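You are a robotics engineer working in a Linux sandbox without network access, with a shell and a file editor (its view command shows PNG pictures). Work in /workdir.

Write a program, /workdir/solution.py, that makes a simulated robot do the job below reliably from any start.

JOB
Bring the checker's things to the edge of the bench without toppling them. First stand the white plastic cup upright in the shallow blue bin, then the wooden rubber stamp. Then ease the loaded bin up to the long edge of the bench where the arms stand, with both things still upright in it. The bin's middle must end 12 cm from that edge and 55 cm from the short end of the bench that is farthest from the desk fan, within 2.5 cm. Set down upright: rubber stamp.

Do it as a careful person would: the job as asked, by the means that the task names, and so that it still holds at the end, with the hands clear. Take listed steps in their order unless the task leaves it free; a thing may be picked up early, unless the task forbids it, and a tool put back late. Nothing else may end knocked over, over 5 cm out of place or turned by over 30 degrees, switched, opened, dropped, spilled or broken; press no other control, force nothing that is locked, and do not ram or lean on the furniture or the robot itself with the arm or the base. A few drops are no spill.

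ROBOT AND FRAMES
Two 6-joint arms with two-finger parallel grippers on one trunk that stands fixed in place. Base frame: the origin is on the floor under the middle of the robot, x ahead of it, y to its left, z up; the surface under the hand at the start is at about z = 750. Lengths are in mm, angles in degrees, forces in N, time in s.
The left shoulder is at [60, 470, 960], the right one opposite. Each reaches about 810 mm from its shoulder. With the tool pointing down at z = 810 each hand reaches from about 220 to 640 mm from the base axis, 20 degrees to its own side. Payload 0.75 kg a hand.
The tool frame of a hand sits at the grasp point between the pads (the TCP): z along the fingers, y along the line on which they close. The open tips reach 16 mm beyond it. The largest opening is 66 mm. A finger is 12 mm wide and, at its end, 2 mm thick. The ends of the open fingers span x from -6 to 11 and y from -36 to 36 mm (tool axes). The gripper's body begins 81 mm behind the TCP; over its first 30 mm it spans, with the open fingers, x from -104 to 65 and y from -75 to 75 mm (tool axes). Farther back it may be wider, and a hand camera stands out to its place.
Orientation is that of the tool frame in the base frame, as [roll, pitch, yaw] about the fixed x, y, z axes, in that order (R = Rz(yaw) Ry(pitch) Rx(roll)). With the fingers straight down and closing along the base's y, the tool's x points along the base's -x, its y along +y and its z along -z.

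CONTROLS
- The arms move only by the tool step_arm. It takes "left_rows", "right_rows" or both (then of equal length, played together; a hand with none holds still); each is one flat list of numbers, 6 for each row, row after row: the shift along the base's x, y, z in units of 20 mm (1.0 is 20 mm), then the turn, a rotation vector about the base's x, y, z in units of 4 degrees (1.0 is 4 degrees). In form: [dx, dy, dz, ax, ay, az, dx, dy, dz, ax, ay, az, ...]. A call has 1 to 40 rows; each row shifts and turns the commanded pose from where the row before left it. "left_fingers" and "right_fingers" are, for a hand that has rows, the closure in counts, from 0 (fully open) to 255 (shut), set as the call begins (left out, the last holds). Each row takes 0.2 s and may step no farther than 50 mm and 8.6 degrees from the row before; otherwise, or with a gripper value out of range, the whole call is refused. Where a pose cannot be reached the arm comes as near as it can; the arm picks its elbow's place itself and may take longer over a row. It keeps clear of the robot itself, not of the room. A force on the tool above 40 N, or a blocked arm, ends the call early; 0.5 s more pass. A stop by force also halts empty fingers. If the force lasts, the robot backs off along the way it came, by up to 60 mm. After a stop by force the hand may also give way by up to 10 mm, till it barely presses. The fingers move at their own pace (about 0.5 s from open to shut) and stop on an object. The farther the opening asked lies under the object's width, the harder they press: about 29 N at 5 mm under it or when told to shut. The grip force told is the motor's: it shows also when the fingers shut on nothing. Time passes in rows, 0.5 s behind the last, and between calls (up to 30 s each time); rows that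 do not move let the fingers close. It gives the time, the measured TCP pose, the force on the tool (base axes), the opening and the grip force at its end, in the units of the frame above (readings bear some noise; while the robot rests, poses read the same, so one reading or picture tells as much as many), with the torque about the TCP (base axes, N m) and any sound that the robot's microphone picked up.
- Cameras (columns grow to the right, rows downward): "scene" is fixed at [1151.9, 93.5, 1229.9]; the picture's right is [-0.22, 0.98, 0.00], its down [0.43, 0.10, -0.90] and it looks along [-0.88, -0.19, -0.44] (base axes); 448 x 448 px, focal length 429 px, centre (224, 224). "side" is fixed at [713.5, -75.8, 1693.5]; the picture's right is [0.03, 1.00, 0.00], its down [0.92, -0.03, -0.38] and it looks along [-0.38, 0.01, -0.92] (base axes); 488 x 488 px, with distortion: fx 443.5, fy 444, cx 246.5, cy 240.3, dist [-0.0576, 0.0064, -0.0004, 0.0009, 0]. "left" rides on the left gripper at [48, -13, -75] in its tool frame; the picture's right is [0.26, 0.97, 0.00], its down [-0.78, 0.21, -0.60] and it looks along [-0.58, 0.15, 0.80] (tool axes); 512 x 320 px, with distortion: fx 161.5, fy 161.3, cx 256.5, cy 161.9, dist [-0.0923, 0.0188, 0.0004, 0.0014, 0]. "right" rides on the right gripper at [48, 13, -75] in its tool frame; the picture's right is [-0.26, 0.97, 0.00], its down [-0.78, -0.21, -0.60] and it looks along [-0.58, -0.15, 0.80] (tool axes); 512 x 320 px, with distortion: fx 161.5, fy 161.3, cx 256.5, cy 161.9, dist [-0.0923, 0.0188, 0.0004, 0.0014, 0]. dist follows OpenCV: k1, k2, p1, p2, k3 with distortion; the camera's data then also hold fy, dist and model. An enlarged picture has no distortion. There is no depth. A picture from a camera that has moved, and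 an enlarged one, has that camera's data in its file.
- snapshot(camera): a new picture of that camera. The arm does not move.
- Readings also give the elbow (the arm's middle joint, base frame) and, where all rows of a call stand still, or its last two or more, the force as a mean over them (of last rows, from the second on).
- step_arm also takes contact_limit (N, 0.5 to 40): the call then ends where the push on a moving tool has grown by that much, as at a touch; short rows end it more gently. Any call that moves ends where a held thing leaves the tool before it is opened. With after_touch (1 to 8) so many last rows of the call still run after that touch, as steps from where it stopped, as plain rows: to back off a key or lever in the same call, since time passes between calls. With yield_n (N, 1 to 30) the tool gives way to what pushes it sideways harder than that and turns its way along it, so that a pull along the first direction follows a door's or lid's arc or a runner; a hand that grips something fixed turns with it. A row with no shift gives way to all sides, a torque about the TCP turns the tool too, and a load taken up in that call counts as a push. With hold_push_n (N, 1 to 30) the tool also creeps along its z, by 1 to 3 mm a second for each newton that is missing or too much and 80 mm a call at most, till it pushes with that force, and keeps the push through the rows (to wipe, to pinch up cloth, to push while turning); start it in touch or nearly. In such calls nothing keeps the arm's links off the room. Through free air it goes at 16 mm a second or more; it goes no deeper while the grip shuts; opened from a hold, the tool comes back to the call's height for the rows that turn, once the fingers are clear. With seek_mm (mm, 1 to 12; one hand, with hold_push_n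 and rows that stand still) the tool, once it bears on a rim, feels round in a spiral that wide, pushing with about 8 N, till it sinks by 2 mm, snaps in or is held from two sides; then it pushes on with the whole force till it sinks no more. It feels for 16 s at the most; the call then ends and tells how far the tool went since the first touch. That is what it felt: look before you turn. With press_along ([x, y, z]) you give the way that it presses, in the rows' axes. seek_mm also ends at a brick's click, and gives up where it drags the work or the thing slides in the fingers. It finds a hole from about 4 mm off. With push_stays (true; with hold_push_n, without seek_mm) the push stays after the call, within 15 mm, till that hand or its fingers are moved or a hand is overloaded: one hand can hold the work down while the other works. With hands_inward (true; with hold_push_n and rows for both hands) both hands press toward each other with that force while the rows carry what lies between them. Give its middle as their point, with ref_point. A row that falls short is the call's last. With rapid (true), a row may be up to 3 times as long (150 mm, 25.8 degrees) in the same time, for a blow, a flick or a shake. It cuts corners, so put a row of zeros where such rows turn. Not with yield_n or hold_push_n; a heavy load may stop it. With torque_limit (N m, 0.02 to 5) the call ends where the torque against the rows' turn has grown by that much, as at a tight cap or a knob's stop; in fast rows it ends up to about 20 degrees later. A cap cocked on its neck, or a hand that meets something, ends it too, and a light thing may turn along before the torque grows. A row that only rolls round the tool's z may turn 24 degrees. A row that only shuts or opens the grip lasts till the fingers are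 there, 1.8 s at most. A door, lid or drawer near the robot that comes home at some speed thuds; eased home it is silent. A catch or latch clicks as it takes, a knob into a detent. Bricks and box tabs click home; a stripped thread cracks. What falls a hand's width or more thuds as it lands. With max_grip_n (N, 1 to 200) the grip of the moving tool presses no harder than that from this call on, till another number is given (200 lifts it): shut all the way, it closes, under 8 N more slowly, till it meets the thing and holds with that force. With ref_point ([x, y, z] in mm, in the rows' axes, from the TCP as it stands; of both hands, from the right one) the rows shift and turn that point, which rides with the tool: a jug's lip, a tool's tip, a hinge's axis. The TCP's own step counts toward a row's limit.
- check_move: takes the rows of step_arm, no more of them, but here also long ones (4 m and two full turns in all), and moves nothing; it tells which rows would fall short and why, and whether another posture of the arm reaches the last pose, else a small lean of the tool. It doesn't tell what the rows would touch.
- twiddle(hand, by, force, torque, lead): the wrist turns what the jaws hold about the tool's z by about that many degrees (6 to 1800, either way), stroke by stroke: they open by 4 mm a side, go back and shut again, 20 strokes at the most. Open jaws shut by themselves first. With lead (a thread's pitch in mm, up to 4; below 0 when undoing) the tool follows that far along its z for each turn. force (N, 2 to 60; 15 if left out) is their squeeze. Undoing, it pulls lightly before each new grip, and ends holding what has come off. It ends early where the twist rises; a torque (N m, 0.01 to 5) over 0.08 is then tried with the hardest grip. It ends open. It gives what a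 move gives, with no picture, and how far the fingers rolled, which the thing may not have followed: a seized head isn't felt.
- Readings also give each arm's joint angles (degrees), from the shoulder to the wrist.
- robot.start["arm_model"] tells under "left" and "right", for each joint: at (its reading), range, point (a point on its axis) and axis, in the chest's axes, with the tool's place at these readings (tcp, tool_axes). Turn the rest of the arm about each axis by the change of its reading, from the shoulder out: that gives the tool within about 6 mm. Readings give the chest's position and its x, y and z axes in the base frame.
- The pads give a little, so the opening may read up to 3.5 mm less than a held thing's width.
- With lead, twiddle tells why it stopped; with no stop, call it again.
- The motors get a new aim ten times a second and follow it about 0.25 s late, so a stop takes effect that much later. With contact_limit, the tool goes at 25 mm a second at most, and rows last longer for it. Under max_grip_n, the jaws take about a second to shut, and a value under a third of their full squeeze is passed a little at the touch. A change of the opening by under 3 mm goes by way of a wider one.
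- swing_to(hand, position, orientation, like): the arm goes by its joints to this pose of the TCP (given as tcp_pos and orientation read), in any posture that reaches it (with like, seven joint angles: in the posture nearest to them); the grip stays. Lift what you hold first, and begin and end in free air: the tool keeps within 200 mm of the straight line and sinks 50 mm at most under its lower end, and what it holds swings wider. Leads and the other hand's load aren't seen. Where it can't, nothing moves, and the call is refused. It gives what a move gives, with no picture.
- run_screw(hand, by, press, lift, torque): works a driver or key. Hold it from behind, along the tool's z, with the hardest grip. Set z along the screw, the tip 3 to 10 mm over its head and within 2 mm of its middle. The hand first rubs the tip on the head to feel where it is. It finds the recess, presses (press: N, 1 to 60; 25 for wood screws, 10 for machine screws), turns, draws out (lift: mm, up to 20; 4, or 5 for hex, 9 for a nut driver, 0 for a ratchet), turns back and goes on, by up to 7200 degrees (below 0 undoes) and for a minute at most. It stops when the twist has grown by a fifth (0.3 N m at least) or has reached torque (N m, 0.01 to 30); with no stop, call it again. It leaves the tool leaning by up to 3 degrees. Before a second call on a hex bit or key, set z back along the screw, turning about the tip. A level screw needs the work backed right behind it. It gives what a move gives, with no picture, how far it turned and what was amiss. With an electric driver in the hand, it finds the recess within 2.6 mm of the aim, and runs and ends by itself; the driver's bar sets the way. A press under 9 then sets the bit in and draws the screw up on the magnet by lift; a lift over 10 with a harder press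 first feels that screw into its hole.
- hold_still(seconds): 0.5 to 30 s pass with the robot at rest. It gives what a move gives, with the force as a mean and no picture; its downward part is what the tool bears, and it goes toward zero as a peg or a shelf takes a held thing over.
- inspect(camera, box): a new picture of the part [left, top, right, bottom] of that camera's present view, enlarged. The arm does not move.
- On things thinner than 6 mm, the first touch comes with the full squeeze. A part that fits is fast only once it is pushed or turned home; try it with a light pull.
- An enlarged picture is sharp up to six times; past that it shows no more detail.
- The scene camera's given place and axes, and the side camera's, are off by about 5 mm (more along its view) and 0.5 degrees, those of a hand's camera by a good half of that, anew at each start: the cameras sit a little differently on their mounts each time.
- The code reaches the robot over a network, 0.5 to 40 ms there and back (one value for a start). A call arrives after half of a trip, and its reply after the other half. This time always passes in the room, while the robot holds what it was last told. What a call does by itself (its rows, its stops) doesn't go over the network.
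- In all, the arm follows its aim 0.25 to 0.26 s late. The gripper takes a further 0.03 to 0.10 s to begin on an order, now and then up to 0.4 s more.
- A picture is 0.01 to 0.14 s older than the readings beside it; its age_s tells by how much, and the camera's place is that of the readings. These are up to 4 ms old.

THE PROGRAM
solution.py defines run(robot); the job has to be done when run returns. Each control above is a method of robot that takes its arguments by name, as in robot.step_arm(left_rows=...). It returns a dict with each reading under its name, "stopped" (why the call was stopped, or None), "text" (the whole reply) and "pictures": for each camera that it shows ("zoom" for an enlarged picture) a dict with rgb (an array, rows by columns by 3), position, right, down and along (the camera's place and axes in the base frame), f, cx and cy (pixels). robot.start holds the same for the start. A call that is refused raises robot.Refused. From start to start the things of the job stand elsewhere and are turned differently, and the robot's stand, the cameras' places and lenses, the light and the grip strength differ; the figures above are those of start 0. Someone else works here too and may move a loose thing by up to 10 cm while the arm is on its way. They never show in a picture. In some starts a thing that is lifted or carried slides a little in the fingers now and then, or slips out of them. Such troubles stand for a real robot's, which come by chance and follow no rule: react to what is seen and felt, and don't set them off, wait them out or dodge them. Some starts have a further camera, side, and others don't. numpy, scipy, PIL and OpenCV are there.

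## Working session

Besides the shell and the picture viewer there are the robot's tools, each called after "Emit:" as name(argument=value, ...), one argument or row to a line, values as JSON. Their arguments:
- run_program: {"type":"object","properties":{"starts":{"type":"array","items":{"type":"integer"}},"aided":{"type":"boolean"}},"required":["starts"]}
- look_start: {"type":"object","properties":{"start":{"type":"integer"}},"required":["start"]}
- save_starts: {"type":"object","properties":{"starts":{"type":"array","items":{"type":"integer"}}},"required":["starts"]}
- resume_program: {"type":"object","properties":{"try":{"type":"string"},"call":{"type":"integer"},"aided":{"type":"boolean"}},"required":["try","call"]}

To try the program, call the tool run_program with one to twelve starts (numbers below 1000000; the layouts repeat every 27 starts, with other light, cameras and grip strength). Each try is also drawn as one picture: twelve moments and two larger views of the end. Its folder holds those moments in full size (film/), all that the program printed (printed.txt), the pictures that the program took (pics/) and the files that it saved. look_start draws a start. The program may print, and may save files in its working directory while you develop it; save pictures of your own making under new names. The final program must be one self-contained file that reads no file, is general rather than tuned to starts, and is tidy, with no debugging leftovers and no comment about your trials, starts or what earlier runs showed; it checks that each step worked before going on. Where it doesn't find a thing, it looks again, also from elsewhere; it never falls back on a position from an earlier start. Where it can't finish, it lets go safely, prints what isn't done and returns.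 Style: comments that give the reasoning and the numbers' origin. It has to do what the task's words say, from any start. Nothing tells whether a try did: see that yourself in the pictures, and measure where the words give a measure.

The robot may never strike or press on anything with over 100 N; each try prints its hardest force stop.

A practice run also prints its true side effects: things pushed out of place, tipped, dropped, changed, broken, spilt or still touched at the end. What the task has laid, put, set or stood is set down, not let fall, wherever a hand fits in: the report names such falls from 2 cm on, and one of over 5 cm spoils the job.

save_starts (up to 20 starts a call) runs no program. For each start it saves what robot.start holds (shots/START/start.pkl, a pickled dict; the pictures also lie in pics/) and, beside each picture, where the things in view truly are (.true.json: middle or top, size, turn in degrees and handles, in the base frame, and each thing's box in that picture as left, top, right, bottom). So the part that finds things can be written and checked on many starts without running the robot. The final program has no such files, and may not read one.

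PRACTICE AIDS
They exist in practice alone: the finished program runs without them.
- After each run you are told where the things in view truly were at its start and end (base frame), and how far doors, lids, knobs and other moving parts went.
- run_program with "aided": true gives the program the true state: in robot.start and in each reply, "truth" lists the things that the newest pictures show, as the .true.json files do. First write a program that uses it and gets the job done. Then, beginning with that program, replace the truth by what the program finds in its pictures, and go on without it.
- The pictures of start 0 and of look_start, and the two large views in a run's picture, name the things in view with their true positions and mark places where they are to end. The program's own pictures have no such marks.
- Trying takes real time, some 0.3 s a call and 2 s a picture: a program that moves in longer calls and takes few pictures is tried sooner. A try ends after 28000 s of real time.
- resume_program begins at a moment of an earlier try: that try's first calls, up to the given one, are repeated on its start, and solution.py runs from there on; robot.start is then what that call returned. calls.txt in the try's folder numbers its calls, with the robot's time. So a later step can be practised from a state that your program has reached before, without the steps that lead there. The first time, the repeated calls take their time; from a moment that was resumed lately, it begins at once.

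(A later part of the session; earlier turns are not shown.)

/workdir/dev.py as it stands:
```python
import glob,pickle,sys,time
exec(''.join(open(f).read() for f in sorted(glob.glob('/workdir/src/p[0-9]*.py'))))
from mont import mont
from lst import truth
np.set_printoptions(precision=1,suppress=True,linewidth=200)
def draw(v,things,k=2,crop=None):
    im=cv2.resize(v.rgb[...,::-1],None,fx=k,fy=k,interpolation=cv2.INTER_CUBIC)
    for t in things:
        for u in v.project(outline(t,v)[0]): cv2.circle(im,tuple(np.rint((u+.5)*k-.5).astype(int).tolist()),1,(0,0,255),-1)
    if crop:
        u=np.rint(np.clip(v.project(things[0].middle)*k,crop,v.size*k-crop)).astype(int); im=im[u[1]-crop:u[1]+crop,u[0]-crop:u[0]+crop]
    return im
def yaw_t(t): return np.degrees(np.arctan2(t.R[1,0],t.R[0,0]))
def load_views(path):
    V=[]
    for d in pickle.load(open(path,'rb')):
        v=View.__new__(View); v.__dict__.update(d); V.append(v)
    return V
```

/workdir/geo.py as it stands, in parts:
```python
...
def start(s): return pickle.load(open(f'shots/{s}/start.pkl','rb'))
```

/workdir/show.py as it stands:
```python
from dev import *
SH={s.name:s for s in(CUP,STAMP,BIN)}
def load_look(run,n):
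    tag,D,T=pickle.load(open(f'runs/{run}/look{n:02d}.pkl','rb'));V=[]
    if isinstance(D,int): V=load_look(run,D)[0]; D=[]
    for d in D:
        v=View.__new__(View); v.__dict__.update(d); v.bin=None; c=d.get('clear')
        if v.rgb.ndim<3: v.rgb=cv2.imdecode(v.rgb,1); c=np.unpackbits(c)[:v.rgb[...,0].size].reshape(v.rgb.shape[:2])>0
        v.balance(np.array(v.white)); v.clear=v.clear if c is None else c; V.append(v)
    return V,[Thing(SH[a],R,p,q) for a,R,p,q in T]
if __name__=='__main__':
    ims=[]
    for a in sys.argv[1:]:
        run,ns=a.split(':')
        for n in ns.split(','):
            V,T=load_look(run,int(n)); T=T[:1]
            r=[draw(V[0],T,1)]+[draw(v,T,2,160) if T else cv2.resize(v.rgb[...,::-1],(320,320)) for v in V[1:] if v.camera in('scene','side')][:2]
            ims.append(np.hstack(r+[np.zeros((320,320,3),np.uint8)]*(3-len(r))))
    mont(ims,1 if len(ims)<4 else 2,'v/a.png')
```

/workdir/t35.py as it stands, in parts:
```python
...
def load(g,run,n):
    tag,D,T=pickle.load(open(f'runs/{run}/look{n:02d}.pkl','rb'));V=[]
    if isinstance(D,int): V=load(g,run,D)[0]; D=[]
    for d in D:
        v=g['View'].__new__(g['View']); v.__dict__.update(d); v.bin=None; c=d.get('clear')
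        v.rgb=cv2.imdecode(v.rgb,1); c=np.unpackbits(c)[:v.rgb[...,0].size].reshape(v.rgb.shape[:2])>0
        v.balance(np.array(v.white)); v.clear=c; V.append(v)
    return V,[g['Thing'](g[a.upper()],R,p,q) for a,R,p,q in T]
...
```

Emit:
run_program(
  starts=[181,0,1,2,3,4,5,6,7,8],
  aided=true,
)

```text
start 181: the program ran to its end; ended at 361 s after 330 calls; force stops 0; side effects: stamp tipped; stamp was dropped, not set down; rubber stamp was let fall 9 cm into its place; picture: runs/047_start181/film.png
truly, at the start (base frame, mm): reject cup middle [304.0, -274.0, 800.0], turned 156.0 degrees; shallow blue bin top [550.0, -155.0, 754.0], turned -180.0 degrees; rubber stamp middle [433.0, 211.0, 788.0], turned 43.0 degrees; shallow bin middle [550.0, -155.0, 789.0], turned -180.0 degrees; bare bench strip top [370.0, -150.0, 750.0], turned 90.0 degrees; dial middle [555.0, 200.0, 798.0], turned to 0.0 degrees (shut 0.0, open 355.0); clockwork timer middle [555.0, 200.0, 767.0], turned -110.0 degrees; nozzle cap middle [635.0, -415.0, 838.0], turned 65.0 degrees; fresh glue bottle middle [635.0, -415.0, 798.0], turned 65.0 degrees; batch card middle [570.0, 340.0, 751.0], turned 94.0 degrees
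truly, at the end (base frame, mm): reject cup middle [388.0, -241.0, 804.0], turned 154.0 degrees; shallow blue bin top [366.0, -154.0, 754.0], turned -179.0 degrees; rubber stamp middle [416.0, -183.0, 777.0], turned 129.0 degrees; shallow bin middle [366.0, -154.0, 789.0], turned -179.0 degrees; bare bench strip top [370.0, -150.0, 750.0], turned 90.0 degrees; nozzle cap middle [635.0, -415.0, 838.0], turned 65.0 degrees; ink pad middle [595.0, 485.0, 758.0], turned 90.0 degrees
truly, parts that move: dial turns from 0 (shut) to 355 (open) degrees: 0 at the start, 0 to 0 on the way, 0 at the end; bench scale tare button slides from 0 (shut) to 2 (open) mm: -0 at the start, -0 to -0 on the way, -0 at the end
Looking again: the stamp is not in the grip
LAY None; LAY None; LAY None; LAY None; Looking again: no hand reaches into the bin
LAY None; Looking again: no hand reaches into the bin
LAY None; Looking again: no hand reaches into the bin
LAY None; Looking again: no hand reaches into the bin
LAY None; Looking again: no hand reaches into the bin
LAY None; Looking again: no hand reaches into the bin
LAY None; Looking again: no hand reaches into the bin
Not done: the stamp does not stand in the bin; the bin is not at its place; the end state could not be checked (no hand reaches into the bin)
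goal [358.8  78.2] bin [ 365.4 -151.9]

start 0: the program ran to its end; ended at 242 s after 200 calls; force stops 0; side effects: stamp was dropped, not set down; rubber stamp was let fall 10 cm into its place; picture: runs/047_start0/film.png
truly, at the start (base frame, mm): reject cup middle [475.0, -343.0, 800.0], turned 58.0 degrees; shallow blue bin top [555.0, -13.0, 754.0], turned 180.0 degrees; rubber stamp middle [398.0, 232.0, 788.0], turned 142.0 degrees; shallow bin middle [555.0, -13.0, 789.0], turned 180.0 degrees; bare bench strip top [370.0, -100.0, 750.0], turned 90.0 degrees; dial middle [555.0, 250.0, 798.0], turned to 0.0 degrees (shut 0.0, open 355.0); clockwork timer middle [555.0, 250.0, 767.0], turned -110.0 degrees; batch card middle [570.0, 390.0, 751.0], turned 94.0 degrees; nozzle cap middle [635.0, -365.0, 838.0], turned 65.0 degrees
truly, at the end (base frame, mm): reject cup middle [341.0, 39.0, 804.0], turned 84.0 degrees; shallow blue bin top [360.0, 128.0, 754.0], turned 179.0 degrees; rubber stamp middle [312.0, 204.0, 792.0], turned -178.0 degrees; shallow bin middle [360.0, 128.0, 789.0], turned 179.0 degrees; bare bench strip top [370.0, -100.0, 750.0], turned 90.0 degrees; ink pad middle [595.0, 535.0, 758.0], turned 90.0 degrees; nozzle cap middle [635.0, -365.0, 838.0], turned 65.0 degrees; batch card middle [570.0, 390.0, 751.0], turned 94.0 degrees
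truly, parts that move: dial turns from 0 (shut) to 355 (open) degrees: 0 at the start, 0 to 0 on the way, 0 at the end; bench scale tare button slides from 0 (shut) to 2 (open) mm: -0 at the start, -0 to -0 on the way, -0 at the end
Looking again: the stamp is not in the grip
Done: cup and stamp stand in the bin at its place.
goal [358.8 124.8] bin [358.9 126.3]

start 1: the program ran to its end; ended at 511 s after 679 calls; force stops 0; side effects: stamp tipped; picture: runs/047_start1/film.png
truly, at the start (base frame, mm): reject cup middle [426.0, -432.0, 800.0], turned -8.0 degrees; shallow blue bin top [567.0, -171.0, 754.0], turned 180.0 degrees; rubber stamp middle [359.0, 212.0, 788.0], turned 106.0 degrees; shallow bin middle [567.0, -171.0, 789.0], turned 180.0 degrees; bare bench strip top [370.0, -150.0, 750.0], turned 90.0 degrees; nozzle cap middle [635.0, -415.0, 838.0], turned 65.0 degrees; fresh glue bottle middle [635.0, -415.0, 798.0], turned 65.0 degrees; nozzle cap middle [700.0, -470.0, 838.0], turned 115.0 degrees; fresh glue bottle middle [700.0, -470.0, 798.0], turned 115.0 degrees; dial middle [555.0, 200.0, 798.0], turned to 0.0 degrees (shut 0.0, open 355.0); tyre bag middle [793.0, -362.0, 775.0]; clockwork timer middle [555.0, 200.0, 767.0], turned -110.0 degrees; bench scale middle [665.0, -640.0, 759.0], turned -90.0 degrees; bench scale tare button middle [579.0, -695.0, 769.0], slid to -0.0 (shut 0.0, open 2.0); flask lid middle [893.0, -245.0, 947.0], turned 90.0 degrees
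truly, at the end (base frame, mm): reject cup middle [588.0, -259.0, 804.0], turned 37.0 degrees; shallow blue bin top [567.0, -170.0, 754.0], turned 180.0 degrees; rubber stamp middle [357.0, -194.0, 773.0], turned 36.0 degrees; shallow bin middle [567.0, -170.0, 789.0], turned 180.0 degrees; bare bench strip top [370.0, -150.0, 750.0], turned 90.0 degrees; nozzle cap middle [635.0, -415.0, 838.0], turned 65.0 degrees; ink pad middle [595.0, 485.0, 758.0], turned 90.0 degrees
truly, parts that move: dial turns from 0 (shut) to 355 (open) degrees: 0 at the start, 0 to 0 on the way, 0 at the end; bench scale tare button slides from 0 (shut) to 2 (open) mm: -0 at the start, -0 to -0 on the way, -0 at the end
Looking again: the stamp is not in the grip
LAY 28.0; Looking again: the stamp does not come down
Looking again: the stamp does not come down
Looking again: the hand does not get down to the stamp
Looking again: the hand does not get down to the stamp
Looking again: the hand does not get down to the stamp
Looking again: the hand does not get down to the stamp
Looking again: the hand does not get down to the stamp
Not done: the stamp does not stand in the bin; the bin is not at its place; the end state could not be checked (the hand does not get down to the stamp)
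goal [357.8  75.9] bin [ 567.3 -170.6]

start 2: the program ran to its end; ended at 590 s after 685 calls; force stops 0; side effects: none; picture: runs/047_start2/film.png
truly, at the start (base frame, mm): reject cup middle [477.0, -367.0, 800.0], turned -57.0 degrees; shallow blue bin top [545.0, -66.0, 754.0], turned -180.0 degrees; rubber stamp middle [337.0, 293.0, 788.0], turned 65.0 degrees; shallow bin middle [545.0, -66.0, 789.0], turned -180.0 degrees; bare bench strip top [370.0, -100.0, 750.0], turned 90.0 degrees; dial middle [555.0, 250.0, 798.0], turned to 0.0 degrees (shut 0.0, open 355.0); clockwork timer middle [555.0, 250.0, 767.0], turned -110.0 degrees; nozzle cap middle [635.0, -365.0, 838.0], turned 65.0 degrees
truly, at the end (base frame, mm): reject cup middle [531.0, -149.0, 804.0], turned -14.0 degrees; shallow blue bin top [484.0, -66.0, 754.0], turned -180.0 degrees; rubber stamp middle [438.0, -73.0, 792.0], turned 30.0 degrees; shallow bin middle [484.0, -66.0, 789.0], turned -180.0 degrees; bare bench strip top [370.0, -100.0, 750.0], turned 90.0 degrees; nozzle cap middle [635.0, -365.0, 838.0], turned 65.0 degrees; fresh glue bottle middle [635.0, -365.0, 798.0], turned 65.0 degrees; ink pad middle [595.0, 535.0, 758.0], turned 90.0 degrees; batch card middle [570.0, 390.0, 751.0], turned 94.0 degrees; nozzle cap middle [700.0, -420.0, 838.0], turned 115.0 degrees
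truly, parts that move: dial turns from 0 (shut) to 355 (open) degrees: 0 at the start, 0 to 0 on the way, 0 at the end; bench scale tare button slides from 0 (shut) to 2 (open) mm: -0 at the start, -0 to -0 on the way, -0 at the end
Looking again: the stamp is not in the grip
LAY None; LAY 52.0; Looking again: the hand does not get down to the bin
Looking again: the hand does not get down to the bin
Looking again: the hand does not get down to the bin
Looking again: the hand does not get down to the bin
Looking again: the hand does not get down to the bin
Looking again: the hand does not get down to the bin
Looking again: the hand does not get down to the bin
Not done: the bin is not at its place; the end state could not be checked (the hand does not get down to the bin)
goal [358.5 125.5] bin [485.  -66.2]

start 3: the program ran to its end; ended at 525 s after 530 calls; force stops 0; side effects: stamp was dropped, not set down; rubber stamp was let fall 8 cm into its place; picture: runs/047_start3/film.png
truly, at the start (base frame, mm): reject cup middle [299.0, -192.0, 800.0], turned -3.0 degrees; shallow blue bin top [578.0, -143.0, 754.0], turned -180.0 degrees; rubber stamp middle [340.0, 204.0, 788.0], turned 15.0 degrees; shallow bin middle [578.0, -143.0, 789.0], turned -180.0 degrees; bare bench strip top [370.0, -150.0, 750.0], turned 90.0 degrees; dial middle [555.0, 200.0, 798.0], turned to 0.0 degrees (shut 0.0, open 355.0); clockwork timer middle [555.0, 200.0, 767.0], turned -110.0 degrees; nozzle cap middle [635.0, -415.0, 838.0], turned 65.0 degrees; fresh glue bottle middle [635.0, -415.0, 798.0], turned 65.0 degrees; batch card middle [570.0, 340.0, 751.0], turned 94.0 degrees; nozzle cap middle [700.0, -470.0, 838.0], turned 115.0 degrees
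truly, at the end (base frame, mm): reject cup middle [334.0, -10.0, 804.0], turned -15.0 degrees; shallow blue bin top [354.0, 79.0, 754.0], turned 178.0 degrees; rubber stamp middle [316.0, 123.0, 792.0], turned -136.0 degrees; shallow bin middle [354.0, 79.0, 789.0], turned 178.0 degrees; bare bench strip top [370.0, -150.0, 750.0], turned 90.0 degrees; bench scale tare button middle [579.0, -695.0, 769.0], slid to -0.0 (shut 0.0, open 2.0); nozzle cap middle [635.0, -415.0, 838.0], turned 65.0 degrees; ink pad middle [595.0, 485.0, 758.0], turned 90.0 degrees
truly, parts that move: dial turns from 0 (shut) to 355 (open) degrees: 0 at the start, 0 to 0 on the way, 0 at the end; bench scale tare button slides from 0 (shut) to 2 (open) mm: -0 at the start, -0 to -0 on the way, -0 at the end
Looking again: the stamp is not in the grip
LAY None; LAY None; LAY 52.0; Done: cup and stamp stand in the bin at its place.
goal [361.3  76.9] bin [356.6  79.8]

start 4: the program ran to its end; ended at 401 s after 336 calls; force stops 0; side effects: stamp tipped; stamp was dropped, not set down; rubber stamp was let fall 11 cm into its place; picture: runs/047_start4/film.png
truly, at the start (base frame, mm): reject cup middle [328.0, -334.0, 800.0], turned -3.0 degrees; shallow blue bin top [617.0, -82.0, 754.0], turned -180.0 degrees; rubber stamp middle [493.0, 209.0, 788.0], turned -69.0 degrees; shallow bin middle [617.0, -82.0, 789.0], turned -180.0 degrees; bare bench strip top [420.0, -100.0, 750.0], turned 90.0 degrees; nozzle cap middle [685.0, -365.0, 838.0], turned 65.0 degrees; dial middle [605.0, 250.0, 798.0], turned to 0.0 degrees (shut 0.0, open 355.0); clockwork timer middle [605.0, 250.0, 767.0], turned -110.0 degrees; fresh glue bottle middle [685.0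, -365.0, 798.0], turned 65.0 degrees
truly, at the end (base frame, mm): reject cup middle [496.0, -175.0, 804.0], turned -7.0 degrees; shallow blue bin top [438.0, -84.0, 754.0], turned -180.0 degrees; rubber stamp middle [428.0, -154.0, 769.0], turned -153.0 degrees; shallow bin middle [438.0, -84.0, 789.0], turned -180.0 degrees; bare bench strip top [420.0, -100.0, 750.0], turned 90.0 degrees
truly, parts that move: dial turns from 0 (shut) to 355 (open) degrees: 0 at the start, 0 to 0 on the way, 0 at the end; bench scale tare button slides from 0 (shut) to 2 (open) mm: -0 at the start, -0 to -0 on the way, -0 at the end
Looking again: the stamp is not in the grip
Looking again: not to be seen: stamp
LAY None; LAY None; LAY None; LAY None; Looking again: no hand reaches into the bin
LAY None; Looking again: no hand reaches into the bin
LAY None; Looking again: no hand reaches into the bin
LAY None; Looking again: no hand reaches into the bin
LAY None; Looking again: no hand reaches into the bin
LAY None; Looking again: no hand reaches into the bin
Not done: the stamp does not stand in the bin; the bin is not at its place; the end state could not be checked (no hand reaches into the bin)
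goal [411.5 125.5] bin [440.9 -82.5]

start 5: the program ran to its end; ended at 488 s after 573 calls; force stops 0; side effects: none; picture: runs/047_start5/film.png
truly, at the start (base frame, mm): reject cup middle [330.0, -339.0, 800.0], turned 129.0 degrees; shallow blue bin top [653.0, -225.0, 754.0], turned 180.0 degrees; rubber stamp middle [357.0, 139.0, 788.0], turned 91.0 degrees; shallow bin middle [653.0, -225.0, 789.0], turned 180.0 degrees; bare bench strip top [370.0, -250.0, 750.0], turned 90.0 degrees; dial middle [555.0, 100.0, 798.0], turned to 0.0 degrees (shut 0.0, open 355.0); nozzle cap middle [635.0, -515.0, 838.0], turned 65.0 degrees; clockwork timer middle [555.0, 100.0, 767.0], turned -110.0 degrees; fresh glue bottle middle [635.0, -515.0, 798.0], turned 65.0 degrees
truly, at the end (base frame, mm): reject cup middle [336.0, -109.0, 804.0], turned 175.0 degrees; shallow blue bin top [355.0, -19.0, 754.0], turned 178.0 degrees; rubber stamp middle [313.0, 26.0, 792.0], turned 164.0 degrees; shallow bin middle [355.0, -19.0, 789.0], turned 178.0 degrees; bare bench strip top [370.0, -250.0, 750.0], turned 90.0 degrees; nozzle cap middle [635.0, -515.0, 838.0], turned 65.0 degrees; fresh glue bottle middle [635.0, -515.0, 798.0], turned 65.0 degrees; nozzle cap middle [700.0, -570.0, 838.0], turned 115.0 degrees
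truly, parts that move: dial turns from 0 (shut) to 355 (open) degrees: 0 at the start, 0 to 0 on the way, 0 at the end
Looking again: the stamp is not in the grip
LAY None; LAY 28.0; Done: cup and stamp stand in the bin at its place.
goal [358.4 -23.4] bin [356.5 -19.7]

start 6: the program ran to its end; ended at 350 s after 376 calls; force stops 0; side effects: stamp tipped; picture: runs/047_start6/film.png
truly, at the start (base frame, mm): reject cup middle [295.0, -202.0, 800.0], turned 145.0 degrees; shallow blue bin top [534.0, 8.0, 754.0], turned 180.0 degrees; rubber stamp middle [306.0, 191.0, 788.0], turned -140.0 degrees; shallow bin middle [534.0, 8.0, 789.0], turned 180.0 degrees; bare bench strip top [370.0, -50.0, 750.0], turned 90.0 degrees; dial middle [555.0, 300.0, 798.0], turned to 0.0 degrees (shut 0.0, open 355.0); clockwork timer middle [555.0, 300.0, 767.0], turned -110.0 degrees; batch card middle [570.0, 440.0, 751.0], turned 94.0 degrees; nozzle cap middle [635.0, -315.0, 838.0], turned 65.0 degrees; fresh glue bottle middle [635.0, -315.0, 798.0], turned 65.0 degrees
truly, at the end (base frame, mm): reject cup middle [401.0, -79.0, 804.0], turned 163.0 degrees; shallow blue bin top [412.0, 10.0, 754.0], turned -178.0 degrees; rubber stamp middle [397.0, -19.0, 777.0], turned 164.0 degrees; shallow bin middle [412.0, 10.0, 789.0], turned -178.0 degrees; bare bench strip top [370.0, -50.0, 750.0], turned 90.0 degrees; batch card middle [570.0, 440.0, 751.0], turned 94.0 degrees; ink pad middle [595.0, 585.0, 758.0], turned 90.0 degrees; dial middle [555.0, 300.0, 798.0], turned to 0.0 degrees (shut 0.0, open 355.0)
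truly, parts that move: dial turns from 0 (shut) to 355 (open) degrees: 0 at the start, 0 to 0 on the way, 0 at the end; bench scale tare button slides from 0 (shut) to 2 (open) mm: -0 at the start, -0 to -0 on the way, -0 at the end; desk fan vanes turns from 0 (shut) to 180 (open) degrees: 0 at the start, 0 to 0 on the way, 0 at the end
Looking again: the stamp is not in the grip
LAY None; LAY None; LAY 28.0; Looking again: the stamp does not come down
LAY None; Looking again: no hand reaches into the bin
LAY None; Looking again: no hand reaches into the bin
LAY None; Looking again: no hand reaches into the bin
LAY None; Looking again: no hand reaches into the bin
LAY None; Looking again: no hand reaches into the bin
LAY None; Looking again: no hand reaches into the bin
Not done: the stamp does not stand in the bin; the bin is not at its place; the end state could not be checked (no hand reaches into the bin)
goal [359.5 176.5] bin [411.8  11.5]

start 7: the program ran to its end; ended at 517 s after 520 calls; force stops 0; side effects: none; picture: runs/047_start7/film.png
truly, at the start (base frame, mm): reject cup middle [348.0, -407.0, 800.0], turned 71.0 degrees; shallow blue bin top [583.0, -116.0, 754.0], turned 180.0 degrees; rubber stamp middle [346.0, 29.0, 788.0], turned -156.0 degrees; shallow bin middle [583.0, -116.0, 789.0], turned 180.0 degrees; bare bench strip top [320.0, -150.0, 750.0], turned 90.0 degrees; dial middle [505.0, 200.0, 798.0], turned to 0.0 degrees (shut 0.0, open 355.0); clockwork timer middle [505.0, 200.0, 767.0], turned -110.0 degrees; nozzle cap middle [585.0, -415.0, 838.0], turned 65.0 degrees; fresh glue bottle middle [585.0, -415.0, 798.0], turned 65.0 degrees; batch card middle [520.0, 340.0, 751.0], turned 94.0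 degrees; fresh glue bottle middle [650.0, -470.0, 798.0], turned 115.0 degrees
truly, at the end (base frame, mm): reject cup middle [295.0, -14.0, 804.0], turned 110.0 degrees; shallow blue bin top [313.0, 76.0, 754.0], turned 179.0 degrees; rubber stamp middle [296.0, 120.0, 792.0], turned -30.0 degrees; shallow bin middle [313.0, 76.0, 789.0], turned 179.0 degrees; bare bench strip top [320.0, -150.0, 750.0], turned 90.0 degrees; nozzle cap middle [585.0, -415.0, 838.0], turned 65.0 degrees; bench scale tare button middle [529.0, -695.0, 769.0], slid to -0.0 (shut 0.0, open 2.0); ink pad middle [545.0, 485.0, 758.0], turned 90.0 degrees; nozzle cap middle [650.0, -470.0, 838.0], turned 115.0 degrees; fresh glue bottle middle [585.0, -415.0, 798.0], turned 65.0 degrees; batch card middle [520.0, 340.0, 751.0], turned 94.0 degrees; bench scale middle [615.0, -640.0, 759.0], turned -90.0 degrees; fresh glue bottle middle [650.0, -470.0, 798.0], turned 115.0 degrees
truly, parts that move: dial turns from 0 (shut) to 355 (open) degrees: 0 at the start, 0 to 0 on the way, 0 at the end; bench scale tare button slides from 0 (shut) to 2 (open) mm: -0 at the start, -0 to -0 on the way, -0 at the end
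Looking again: the stamp is not in the grip
LAY None; LAY None; LAY None; LAY 28.0; Done: cup and stamp stand in the bin at its place.
goal [311.6  75.6] bin [310.9  75.8]

start 8: the program ran to its end; ended at 545 s after 559 calls; force stops 0; side effects: stamp was dropped, not set down; rubber stamp was let fall 8 cm into its place; picture: runs/047_start8/film.png
truly, at the start (base frame, mm): reject cup middle [294.0, -189.0, 800.0], turned -74.0 degrees; shallow blue bin top [611.0, -108.0, 754.0], turned 180.0 degrees; rubber stamp middle [359.0, 264.0, 788.0], turned 83.0 degrees; shallow bin middle [611.0, -108.0, 789.0], turned 180.0 degrees; bare bench strip top [370.0, -100.0, 750.0], turned 90.0 degrees; nozzle cap middle [635.0, -365.0, 838.0], turned 65.0 degrees; fresh glue bottle middle [635.0, -365.0, 798.0], turned 65.0 degrees; dial middle [555.0, 250.0, 798.0], turned to 0.0 degrees (shut 0.0, open 355.0); clockwork timer middle [555.0, 250.0, 767.0], turned -110.0 degrees; nozzle cap middle [700.0, -420.0, 838.0], turned 115.0 degrees
truly, at the end (base frame, mm): reject cup middle [376.0, 33.0, 804.0], turned -79.0 degrees; shallow blue bin top [356.0, 127.0, 754.0], turned 177.0 degrees; rubber stamp middle [316.0, 152.0, 792.0], turned -47.0 degrees; shallow bin middle [356.0, 127.0, 789.0], turned 177.0 degrees; bare bench strip top [370.0, -100.0, 750.0], turned 90.0 degrees; bench scale tare button middle [579.0, -645.0, 769.0], slid to -0.0 (shut 0.0, open 2.0); ink pad middle [595.0, 535.0, 758.0], turned 90.0 degrees; batch card middle [570.0, 390.0, 751.0], turned 94.0 degrees; nozzle cap middle [635.0, -365.0, 838.0], turned 65.0 degrees
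truly, parts that move: dial turns from 0 (shut) to 355 (open) degrees: 0 at the start, 0 to 0 on the way, 0 at the end; bench scale tare button slides from 0 (shut) to 2 (open) mm: -0 at the start, -0 to -0 on the way, -0 at the end
Looking again: the stamp is not in the grip
LAY None; LAY None; LAY None; LAY 28.0; Done: cup and stamp stand in the bin at its place.
goal [355.3 127.1] bin [352.6 128.2]
```

```bash
cd /workdir; grep -v " reg \|edge\|fan" runs/047_start2/log.txt | cut -c1-140 | tail -112 | head -64
```

```text
 589  move right [385.1 -66.3 872. ] [22.5 -1.2 27.8] [  0.1  -3.4 -44.5]
 590 look 92 ok bin [484.  -66.1 750. ] tilt 0.0 yaw 0.3 q 0.66;
 593  move right [386.  -66.5 816. ] [11.7  3.3 75.2] [  0.3  -3.3 -43.3]
 595 look 93 ok bin [484.2 -65.9 750. ] tilt 0.0 yaw 0.2 q 0.65;
 599  move right [386.2 -66.3 816. ] [ 1.9  6.8 67.9] [  0.6  -3.2 -42.2]
 600  move right [388.1 -59.5 939.9] [-5.1 -3.8 -4.3] [-1.7  1.1 -0.2]
 601  move right [388.1 -59.5 959.9] [-4.  -2.4 -3.9] [-1.6  1.  -0.3]
 601 TROUBLE the hand does not get down to the bin
 606 look 94 ok bin [483.8 -65.7 750. ] tilt 0.0 yaw 0.2 q 0.71;
 607 look 95 ok cup [ 530.1 -150.   754. ] tilt 0.0 yaw -2.3 q 0.94;
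 608 look 96 ok stamp [435.7 -74.1 754. ] tilt 1.4 yaw 27.8 q 0.79;
 608 slide cost 0.2 right [385.8 -66.1 816. ] yaw 90 tilt 0 [-124.6   -0.5   -0. ]
 611  move left [ 310.  560. 1060.] [-1.7 -2.   2.1] [-0.9  0.7  0.2]
 615  move right [385.8 -66.1 900. ] [-14.  -55.6  94. ] [ -0.4  -3.6 -45.7]
 617 look 97 ok bin [485.4 -66.4 750. ] tilt 0.0 yaw 0.4 q 0.65;
 620 look 98 ok cup [ 530.6 -149.8  754. ] tilt 0.0 yaw -4.1 q 0.95;
 621 look 99 ok stamp [437.  -74.3 754. ] tilt 1.4 yaw 30.1 q 0.74;
 624  move right [387.4 -66.8 872. ] [-17.7 -50.4 115.3] [ -0.4  -3.4 -45.1]
 626 look 100 ok bin [483.9 -66.2 750. ] tilt 0.0 yaw 0.2 q 0.65;
 630  move right [385.9 -66.6 816. ] [-22.5 -41.3 154.9] [ -0.   -3.3 -43.7]
 632 look 101 ok bin [485.1 -66.3 750. ] tilt 0.0 yaw 0.5 q 0.66;
 635  move right [387.1 -66.6 816. ] [-30.2 -32.1 140.1] [  0.1  -3.3 -42.3]
 636  move right [ 356.9  -98.7 1012.1] [ -5.9  -4.8 -15.5] [-2.9  2.  -0. ]
 637  move right [ 356.9  -98.7 1032.1] [-3.6 -1.9 -3.5] [-2.   1.3 -0.4]
 637 TROUBLE the hand does not get down to the bin
 643 look 102 ok bin [483.9 -65.7 750. ] tilt 0.0 yaw 0.2 q 0.71;
 643 look 103 ok cup [ 530.4 -150.   754. ] tilt 0.0 yaw -5.2 q 0.94;
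 644 look 104 ok stamp [436.1 -74.1 754. ] tilt 1.4 yaw 27.2 q 0.79;
 644 slide cost 0.2 right [385.9 -66.1 816. ] yaw 90 tilt 0 [-124.6   -0.5   -0. ]
 647  move left [ 310.  560. 1060.] [ 0.1 -3.   0.6] [-0.6  0.7  0.2]
 651  move right [385.9 -66.1 900. ] [-13.5 -57.7  90.8] [ -0.3  -3.4 -45.9]
 653 look 105 ok bin [485.4 -66.6 750. ] tilt 0.0 yaw 0.5 q 0.64;
 656 look 106 ok cup [ 529.9 -149.9  754. ] tilt 0.0 yaw -1.0 q 0.95;
 656 look 107 ok stamp [435.7 -74.9 754. ] tilt 0.0 yaw 28.8 q 0.76;
 659  move right [387.4 -67.  872. ] [-17.2 -52.4 114.5] [ -0.2  -3.3 -45.3]
 661 look 108 ok bin [484.7 -66.5 750. ] tilt 0.0 yaw 0.3 q 0.65;
 664  move right [386.7 -66.9 816. ] [-21.8 -43.  155.5] [  0.1  -3.6 -43.8]
 667 look 109 ok bin [485.3 -66.4 750. ] tilt 0.0 yaw 0.4 q 0.65;
 670  move right [387.3 -66.8 816. ] [-29.  -35.2 139.9] [ -0.2  -3.4 -42.5]
 671  move right [ 358.3 -101.9 1011.9] [ -5.1  -2.6 -13.5] [-2.3  1.8 -0.2]
 672  move right [ 358.3 -101.9 1031.9] [ -4.5  -2.4 -21.5] [-2.2  1.6 -0.5]
 672 TROUBLE the hand does not get down to the bin
 677 look 110 ok bin [483.9 -65.1 750. ] tilt 0.0 yaw 0.3 q 0.71;
 678 look 111 ok cup [ 530.3 -150.1  754. ] tilt 0.0 yaw -3.1 q 0.94;
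 678 look 112 ok stamp [436.  -73.9 754. ] tilt 0.0 yaw 28.4 q 0.80;
 678 slide cost 0.2 right [385.9 -65.6 816. ] yaw 90 tilt 0 [-124.5   -0.6   -0. ]
 681  move left [ 310.  560. 1060.] [ 0.4 -3.8 -0.6] [-0.6  0.4  0.2]
 685  move right [385.9 -65.6 900. ] [-16.1 -55.4  88.7] [ -0.4  -3.4 -45.5]
 686 look 113 ok bin [483.9 -66.3 750. ] tilt 0.0 yaw 0.2 q 0.64;
 688 look 114 ok cup [ 530.6 -150.2  754. ] tilt 0.0 yaw 1.7 q 0.95;
 689 look 115 ok stamp [436.9 -74.1 754. ] tilt 0.0 yaw 28.9 q 0.76;
 691  move right [385.9 -66.7 872. ] [-18.5 -50.2 112.7] [ -0.3  -3.4 -44.8]
 693 look 116 ok bin [484.8 -66.3 750. ] tilt 0.0 yaw 0.2 q 0.65;
 696  move right [386.8 -66.8 816. ] [-25.  -40.6 152.1] [ -0.2  -3.3 -43.5]
 698 look 117 ok bin [485.9 -66.5 750. ] tilt 0.0 yaw 0.5 q 0.65;
 701  move right [387.9 -66.9 816. ] [-33.3 -32.4 136.7] [ -0.1  -3.3 -42. ]
 702  move right [ 354.6  -99.3 1008.7] [ -5.1  -3.8 -14.5] [-2.7  1.8 -0.2]
 703  move right [ 354.6  -99.3 1028.7] [ -4.3  -2.9 -12.6] [-2.5  1.7 -0.5]
 703 TROUBLE the hand does not get down to the bin
 708 look 118 ok bin [483.9 -65.2 750. ] tilt 0.0 yaw 0.2 q 0.71;
 708 look 119 ok cup [ 530.3 -150.   754. ] tilt 0.0 yaw -2.6 q 0.94;
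 709 look 120 ok stamp [437.  -73.3 754. ] tilt 0.0 yaw 29.9 q 0.80;
 709 slide cost 0.2 right [385.9 -65.6 816. ] yaw 90 tilt 0 [-124.7   -0.5   -0. ]
 712  move left [ 310.  560. 1060.] [ 1.3 -1.3  0.6] [-0.4  0.2  0.3]
```

```bash
cd /workdir; grep -v " reg \|edge\|fan" runs/047_start1/log.txt | cut -c1-140 | awk '/TROUBLE the stamp is not/{f=1} f' | head -100
```

```text
 304 TROUBLE the stamp is not in the grip
 308  move right [ 531.1 -146.4  956.8] [ 1.4  0.4 -5.5] [-0.4  0.4  0.4]
 309  move right [ 531.1 -146.4  976.8] [ 1.4 -0.5  0.8] [-0.2 -0.1 -0.3]
 316 look 43 ok bin [ 567.3 -170.6  750. ] tilt 0.0 yaw -0.1 q 0.72;
 316 look 44 ok cup [ 586.7 -258.9  754. ] tilt 1.4 yaw 45.1 q 0.94;
 317 look 45 ok stamp [ 561.6 -136.5  785.5] tilt 105.0 yaw -27.1 q 0.68;
 317 righting way None
 321 righting way cost 7.2 right [ 330.2 -185.9  770.6] yaw -27 tilt 55
 324 righting way cost 6.7 right [ 326.8 -201.6  770.6] yaw 3 tilt 55
 328 righting way cost 6.5 right [ 331.7 -216.9  770.6] yaw 33 tilt 55
 330 righting way cost 9.5 right [ 344.1 -226.7  771.8] yaw 63 tilt 45
 333 righting way cost 6.9 right [ 359.4 -231.   770.6] yaw 93 tilt 55
 336 righting way None
 339 righting way None
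 342 righting way None
 345 righting way None
 349 righting way None
 352 righting way cost 9.3 right [ 356.3 -170.   771.8] yaw 93 tilt 45
 355 righting way cost 7.8 right [ 340.9 -173.9  770.6] yaw -57 tilt 55
 355 laying way cost 0.4 right [ 530.4 -123.7  787.5] yaw -23 tilt 21 28.0
 358  move left [ 310.  560. 1060.] [ 0.  -2.7 -0.3] [-1.2  0.5 -0.2]
 361  move right [ 530.4 -123.7  900. ] [ 0.6 -0.6  0.2] [ 0.1 -0.2 -0.6]
 364 look 46 ok stamp [ 562.1 -139.   785.5] tilt 105.0 yaw -30.2 q 0.78;
 367 look 47 ok bin [ 566.  -169.9  750. ] tilt 0.0 yaw -0.7 q 0.74;
 367 look 48 ok cup [ 586.5 -259.2  754. ] tilt 0.0 yaw 0.7 q 0.93;
 370  move right [ 531.8 -124.4  843.5] [-0.2 -1.3 -2.3] [ 0.1 -0.2  0.2]
 372 look 49 ok stamp [ 561.9 -139.7  785.5] tilt 105.0 yaw -30.7 q 0.82;
 375  move right [ 531.7 -124.9  787.5] [ 1.3 -0.5  0.2] [-0.1 -0.  -0.2]
 379 look 50 ok stamp [ 562.2 -139.   785.5] tilt 105.0 yaw -31.9 q 0.85;
 381 take True 14.7 33.2
 385  move right [ 533.  -125.4  812.6] [-0.2 -0.4 -3.6] [-0.4  0.3  0.2]
 386 look 51 hand stamp [ 561.2 -141.6  806.1] tilt 103.9 yaw -47.8 q 0.64;
 386   held [-30.5  -3.9  10.5] [57.1  4.3  0. ] gap 14.6 slid 1.92 low 774.01
 389  move right [ 533.  -125.4  907.6] [ 5.7  4.3 -1.1] [ 0.2 -0.1 -0.1]
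 391 look 52 hand stamp [ 566.1 -137.7  903.4] tilt 103.7 yaw -50.0 q 0.55;
 391   held [-30.1  -4.9  10.3] [57.1  4.3 -0.2] gap 14.6 slid 2.77 low 871.27
 391 lift True
 397  move right [ 361.8 -198.7  903.7] [-0.3 -1.   5.2] [ 0.5 -0.1  0. ]
 399 look 53 hand stamp [ 387.9 -182.   907.6] tilt 106.6 yaw 39.4 q 0.63;
 399   held [-29.9  -5.2   9.2] [57.1  4.3  1.2] gap 14.6 slid 3.42 low 875.26
 400 look 54 ok bin [ 567.5 -171.1  750. ] tilt 0.0 yaw 0.3 q 0.73;
 400 look 55 ok bin [ 567.5 -171.2  750. ] tilt 0.0 yaw 0.4 q 0.73;
 400 look 56 ok cup [ 587.5 -258.   754. ] tilt 0.0 yaw -2.1 q 0.93;
 406  move right [ 361.9 -197.9  803.6] [-0.7 -1.2 -1.4] [-0.4  0.  -0. ]
 408 look 57 hand stamp [ 388.1 -181.5  800.1] tilt 105.1 yaw 35.8 q 0.69;
 408   held [-30.1  -5.6   8.9] [57.1  4.3  1.5] gap 14.6 slid 3.96 low 768.44
 410  move right [ 361.9 -197.9  782.6] [-0.7  1.7  1. ] [0.1 0.4 0.1]
 412 look 58 hand stamp [ 388.1 -177.9  781.2] tilt 104.8 yaw 46.1 q 0.74;
 412   held [-30.4  -5.3   9.3] [57.1  4.3  1.2] gap 14.6 slid 4.01 low 749.15
 416  move right [ 361.9 -194.2  840. ] [ -4.   -3.5 -15.5] [-1.3  1.6 -0. ]
 417  move right [ 361.9 -194.2  900. ] [ 2.   1.5 -1.9] [-0.2  0.2  0. ]
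 420 look 59 ok stamp [ 385.8 -175.3  781.5] tilt 105.0 yaw 36.0 q 0.79;
 421 held back left [ 319.7 -162.7  816.5] 150.0 60.0
 421 held back left [ 320.5 -163.2  817.8] 150.0 50.0
 424 righting way cost 6.5 right [ 331.3 -214.8  770.6] yaw 36 tilt 55
 429  move right [ 331.3 -214.8  900. ] [-1.   1.4  1.7] [ 0.3 -0.4  0.7]
 432 look 60 ok stamp [ 386.5 -175.1  781.5] tilt 105.0 yaw 35.2 q 0.68;
 434 look 61 ok bin [ 567.6 -171.1  750. ] tilt 0.0 yaw 0.2 q 0.73;
 435 look 62 ok cup [ 586.9 -258.7  754. ] tilt 0.0 yaw -0.8 q 0.91;
 437  move right [ 331.7 -214.2  826.6] [ 0.5 -2.4 -0.9] [-0.4 -0.  -0.5]
 440 look 63 ok stamp [ 387.3 -174.3  781.5] tilt 105.0 yaw 36.5 q 0.69;
 443  move right [ 333.1 -214.1  770.6] [-0.1 -0.3 -0.5] [0.1 0.2 0.3]
 445 look 64 ok stamp [ 386.9 -174.6  781.5] tilt 105.0 yaw 37.4 q 0.71;
 447 take True 28.9 33.0
 449  move right [ 332.9 -214.4  795.1] [-1.   1.2 -8.7] [-0.3  0.8  0.3]
 451 look 65 hand stamp [ 387.3 -171.8  796.8] tilt 104.0 yaw 37.2 q 0.66;
 451   held [-48.8   0.4  49.8] [ 43.8  -1.2 -36.9] gap 28.9 slid 1.75 low 765.37
 453  move right [ 332.9 -214.4  805.1] [ 1.9  0.  -0.1] [ 0.  -0.1 -0.1]
 456 look 66 hand stamp [ 389.8 -173.7  816.7] tilt 105.2 yaw 36.3 q 0.66;
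 456   held [-48.7   0.6  49.5] [ 44.   -1.2 -36.6] gap 28.9 slid 1.53 low 785.19
 456 lift True
 463  move right [ 355.7 -189.8  854.1] [-12.2  -4.6 -15.3] [ 58.  -10.3 -26.2]
 465 look 67 hand stamp [ 364.9 -145.4  796.3] tilt 57.9 yaw -122.8 q 0.82;
 465   held [-48.3   0.9  49.5] [ 43.9  -1.3 -36.8] gap 28.9 slid 1.38 low 772.78
 466 look 68 ok bin [ 567.5 -170.6  750. ] tilt 0.0 yaw 0.2 q 0.73;
 466 look 69 ok bin [ 567.6 -170.4  750. ] tilt 0.0 yaw 0.1 q 0.73;
 466 look 70 ok cup [ 587.  -258.8  754. ] tilt 0.0 yaw -4.6 q 0.93;
 470  move right [ 355.8 -189.7  838.8] [-11.7  -3.3  -0.6] [ 51.7  -2.5 -24.3]
 473 look 71 hand stamp [ 356.8 -146.5  789.3] tilt 50.5 yaw -121.5 q 0.82;
 473   held [-47.2   0.5  49.9] [ 43.4  -1.2 -37.4] gap 28.9 slid 0.89 low 767.4
 474  move right [ 355.8 -189.7  817.6] [-11.1  -3.3  20.3] [ 51.   -1.7 -24.1]
 476 look 72 hand stamp [ 356.4 -146.2  788.6] tilt 50.1 yaw -121.6 q 0.81;
 476   held [-47.6   0.7  49.8] [ 43.5  -1.3 -37.3] gap 28.9 slid 1.03 low 766.8
 477  move right [ 355.8 -189.7  817.7] [-10.5  -3.2  19.1] [ 50.2  -0.6 -23.9]
 480 look 73 hand stamp [ 355.6 -146.7  786.9] tilt 49.3 yaw -121.5 q 0.81;
 480   held [-47.7   0.6  49.7] [ 43.5  -1.4 -37.2] gap 28.9 slid 0.99 low 765.25
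 481  move right [ 355.8 -189.7  817.7] [-10.1  -2.8  19.6] [ 49.6   0.1 -23.6]
 483 look 74 hand stamp [ 354.5 -146.8  786.7] tilt 48.7 yaw -121.1 q 0.83;
 483   held [-47.5   0.8  49.8] [ 43.5  -1.4 -37.2] gap 28.9 slid 1.01 low 765.22
 485  move right [ 355.8 -189.7  817.6] [-10.7  -2.7  19. ] [ 48.5   1.5 -23.4]
 486 look 75 hand stamp [ 352.8 -146.9  785.5] tilt 47.7 yaw -121.3 q 0.81;
 486   held [-47.6   0.7  49.7] [ 43.5  -1.4 -37.2] gap 28.9 slid 0.99 low 764.28
 487  move right [ 355.8 -189.7  817.7] [-10.3  -2.1  18.1] [ 47.9   2.2 -23.4]
 489 look 76 hand stamp [ 352.1 -146.6  784.1] tilt 47.2 yaw -121.2 q 0.83;
 489   held [-47.8   0.7  49.7] [ 43.6  -1.5 -37.1] gap 28.9 slid 1.04 low 763.05
 491  move right [ 355.8 -189.7  817.8] [-9.8 -1.7 17.8] [ 47.3   3.  -22.8]
 493 look 77 hand stamp [ 351.4 -146.5  783.5] tilt 46.7 yaw -120.6 q 0.81;
 493   held [-47.8   0.7  49.7] [ 43.5  -1.5 -37.1] gap 28.9 slid 1.02 low 762.56
 493 TROUBLE the stamp does not come down
 498  move right [ 346.1 -190.9  890.3] [0.9 1.2 0.3] [ 0.5  0.3 -0.1]
```

```bash
cd /workdir; grep -v " reg \|edge\|fan" runs/047_start2/log.txt | cut -c1-140 | tail -140 | head -30; cat runs/047_start2/pics/$(ls runs/047_start2/pics | grep right.json | tail -1); python3 - <<'E'
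import pickle,glob
st=pickle.load(open('shots/0/start.pkl','rb'))
print(st['arm_model']['right']['range'],st['arm_model']['right']['at'])
E
```

```text
 543   held [ 0.9  0.7 39.8] [ -6.8  -0.7 -56.9] gap 24.1 slid 0.8 low 774.27
 545  move right [ 380.1 -314.7  909.5] [-2.4  0.4 -1.4] [-1.7  1.1  0. ]
 547 look 80 hand stamp [ 382.8 -312.7  867.3] tilt 3.6 yaw 21.1 q 0.74;
 547   held [-0.7  0.9 41.1] [ -3.1  -0.6 -57.2] gap 24.1 slid 2.18 low 865.54
 547 lift True
 551  move right [441.6 -68.  915. ] [-2.7 -3.3 -2.6] [-2.7 -0.1 -0.5]
 553 look 81 hand stamp [440.1 -71.4 871.3] tilt 3.6 yaw 29.4 q 0.60;
 553   held [ 0.2  1.2 41. ] [ -4.5  -0.7 -57.1] gap 24.1 slid 2.13 low 869.73
 553 look 82 ok bin [483.  -66.1 750. ] tilt 0.0 yaw 0.2 q 0.66;
 553 look 83 ok bin [482.6 -66.  750. ] tilt 0.0 yaw 0.0 q 0.66;
 553 look 84 ok cup [ 529.6 -149.5  754. ] tilt 0.0 yaw -1.2 q 0.95;
 559  move right [441.6 -68.2 814.9] [-5.  -6.  -6.3] [-1.9  0.7 -0.1]
 561 look 85 hand stamp [436.6 -75.  767.9] tilt 8.1 yaw 29.5 q 0.66;
 561   held [ 2.4  0.8 40.6] [-10.7  -0.7 -56.3] gap 24.1 slid 1.08 low 764.0
 562  move right [441.6 -68.2 796.6] [-3.9 -4.8 10.6] [-1.6  0.4 -0.2]
 565 look 86 hand stamp [438.4 -73.3 766.5] tilt 6.8 yaw 29.6 q 0.68;
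 565   held [ 1.9  0.7 40.7] [ -9.9  -0.8 -56.4] gap 24.1 slid 1.1 low 763.24
 567  move right [441.6 -68.2 796.2] [-4.4 -5.   0. ] [-1.4  0.4 -0.3]
 568 look 87 hand stamp [438.  -73.4 755.5] tilt 6.5 yaw 29.8 q 0.52;
 568   held [ 1.9  0.8 40.7] [ -9.6  -0.9 -56.5] gap 24.1 slid 1.07 low 752.49
 572  move right [437.2 -73.2 852.3] [ -8.   -9.3 -28.6] [-3.6  2.8 -0.3]
 574  move right [437.2 -73.2 900. ] [-0.1 -0.8  0.1] [-1.7  1.2 -0.2]
 576 look 88 ok stamp [437.4 -73.5 754. ] tilt 1.4 yaw 30.6 q 0.79;
 576 slide cost 0.2 right [385.  -66.5 816. ] yaw 90 tilt 0 [-123.7   -0.5   -0. ]
 581  move right [385.  -66.5 900. ] [33.9 -4.7  3.4] [  0.   -3.6 -45.7]
 583 look 89 ok bin [483.1 -65.9 750. ] tilt 0.0 yaw 0.2 q 0.66;
 585 look 90 ok cup [ 529.8 -149.3  754. ] tilt 0.0 yaw -3.0 q 0.94;
 585 look 91 ok stamp [437.1 -73.1 754. ] tilt 0.0 yaw 32.3 q 0.79;
 589  move right [385.1 -66.3 872. ] [22.5 -1.2 27.8] [  0.1  -3.4 -44.5]
 590 look 92 ok bin [484.  -66.1 750. ] tilt 0.0 yaw 0.3 q 0.66;
{"position": [321.2, -131.3, 1039.3], "right": [-0.5409, 0.8383, -0.0678], "down": [0.6239, 0.454, 0.6359], "along": [0.5639, 0.3018, -0.7688], "f": 161.5, "cx": 256.5, "cy": 161.9, "fy": 161.3, "dist": [-0.0923, 0.0188, 0.0004, 0.0014, 0], "model": "radial", "age_s": 0.08}[[-175.0, 175.0], [-104.0, 70.0], [0.0, 0.0], [2.0, 178.0], [-175.0, 175.0], [-105.0, 126.0], [-175.0, 175.0]] [51.47, 14.39, 0.0, 76.97, 0.14, 89.38, 51.32]
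```

```bash
cd /workdir; python3 - <<'E'
from show import *
for run,ns in (('047_start2',[84,85,86,87,88,89,90,91,92,93,97,100,101]),('047_start1',[64,66,67,71,77])):
    for n in ns:
        V,T=load_look(run,n)
        for v in V:
            if v.camera=='right': print(run,n,np.degrees(v.joints),v.C)
E
```

```text
047_start2 84 [  47.9   43.9   50.8  175.2  -83.7 -161.4] [386.1 -79.8 985.7]
047_start2 85 [  47.6   48.    63.5  175.5  -65.7 -161.1] [384.3 -84.7 881.4]
047_start2 86 [  47.6   48.1   63.6  175.5  -65.  -161. ] [385.  -83.9 879.6]
047_start2 87 [  47.6   48.9   64.3  175.5  -63.4 -160.8] [384.4 -84.1 868.6]
047_start2 88 [  47.7   43.7   53.5  175.5  -81.5 -161.5] [385.2 -82.8 974. ]
047_start2 89 [  49.4   40.4   58.9  175.3  -78.9 -175.2] [371.2 -92.8 977.1]
047_start2 90 [  49.4   40.4   58.9  175.3  -78.9 -175.2] [371.2 -93.  977.1]
047_start2 91 [  49.4   40.4   58.9  175.3  -78.9 -175.2] [371.2 -93.  977.1]
047_start2 92 [  50.5   39.4   61.4  175.5  -77.4 -175.3] [360.4 -90.2 973.7]
047_start2 93 [  51.6   39.    63.8  175.5  -75.3 -175.3] [351.2 -86.9 966.1]
047_start2 97 [  49.8   22.4   71.9  175.2  -84.3 -175.2] [ 324.6 -143.  1067.9]
047_start2 100 [  50.3   23.    72.2  175.3  -83.5 -175.2] [ 322.6 -138.9 1061.2]
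047_start2 101 [  51.5   23.8   74.1  175.5  -80.5 -175.2] [ 317.1 -131.2 1045.3]
047_start1 64 [ 49.7  31.4 147.1   9.2 -53.6   1.1] [ 255.8 -255.2  771.4]
047_start1 66 [ 49.5  22.  148.7  10.7 -46.1  -1.3] [ 257.7 -255.   806.7]
047_start1 67 [  42.7   17.2  112.8 -175.4  -44.3  155.6] [ 307.4 -241.5  904.1]
047_start1 71 [  42.2   22.   104.8 -175.3  -56.1  151.2] [ 321.2 -236.5  910. ]
047_start1 77 [  42.    26.2   98.7 -175.5  -64.2  148.2] [ 332.  -231.7  911.2]
```

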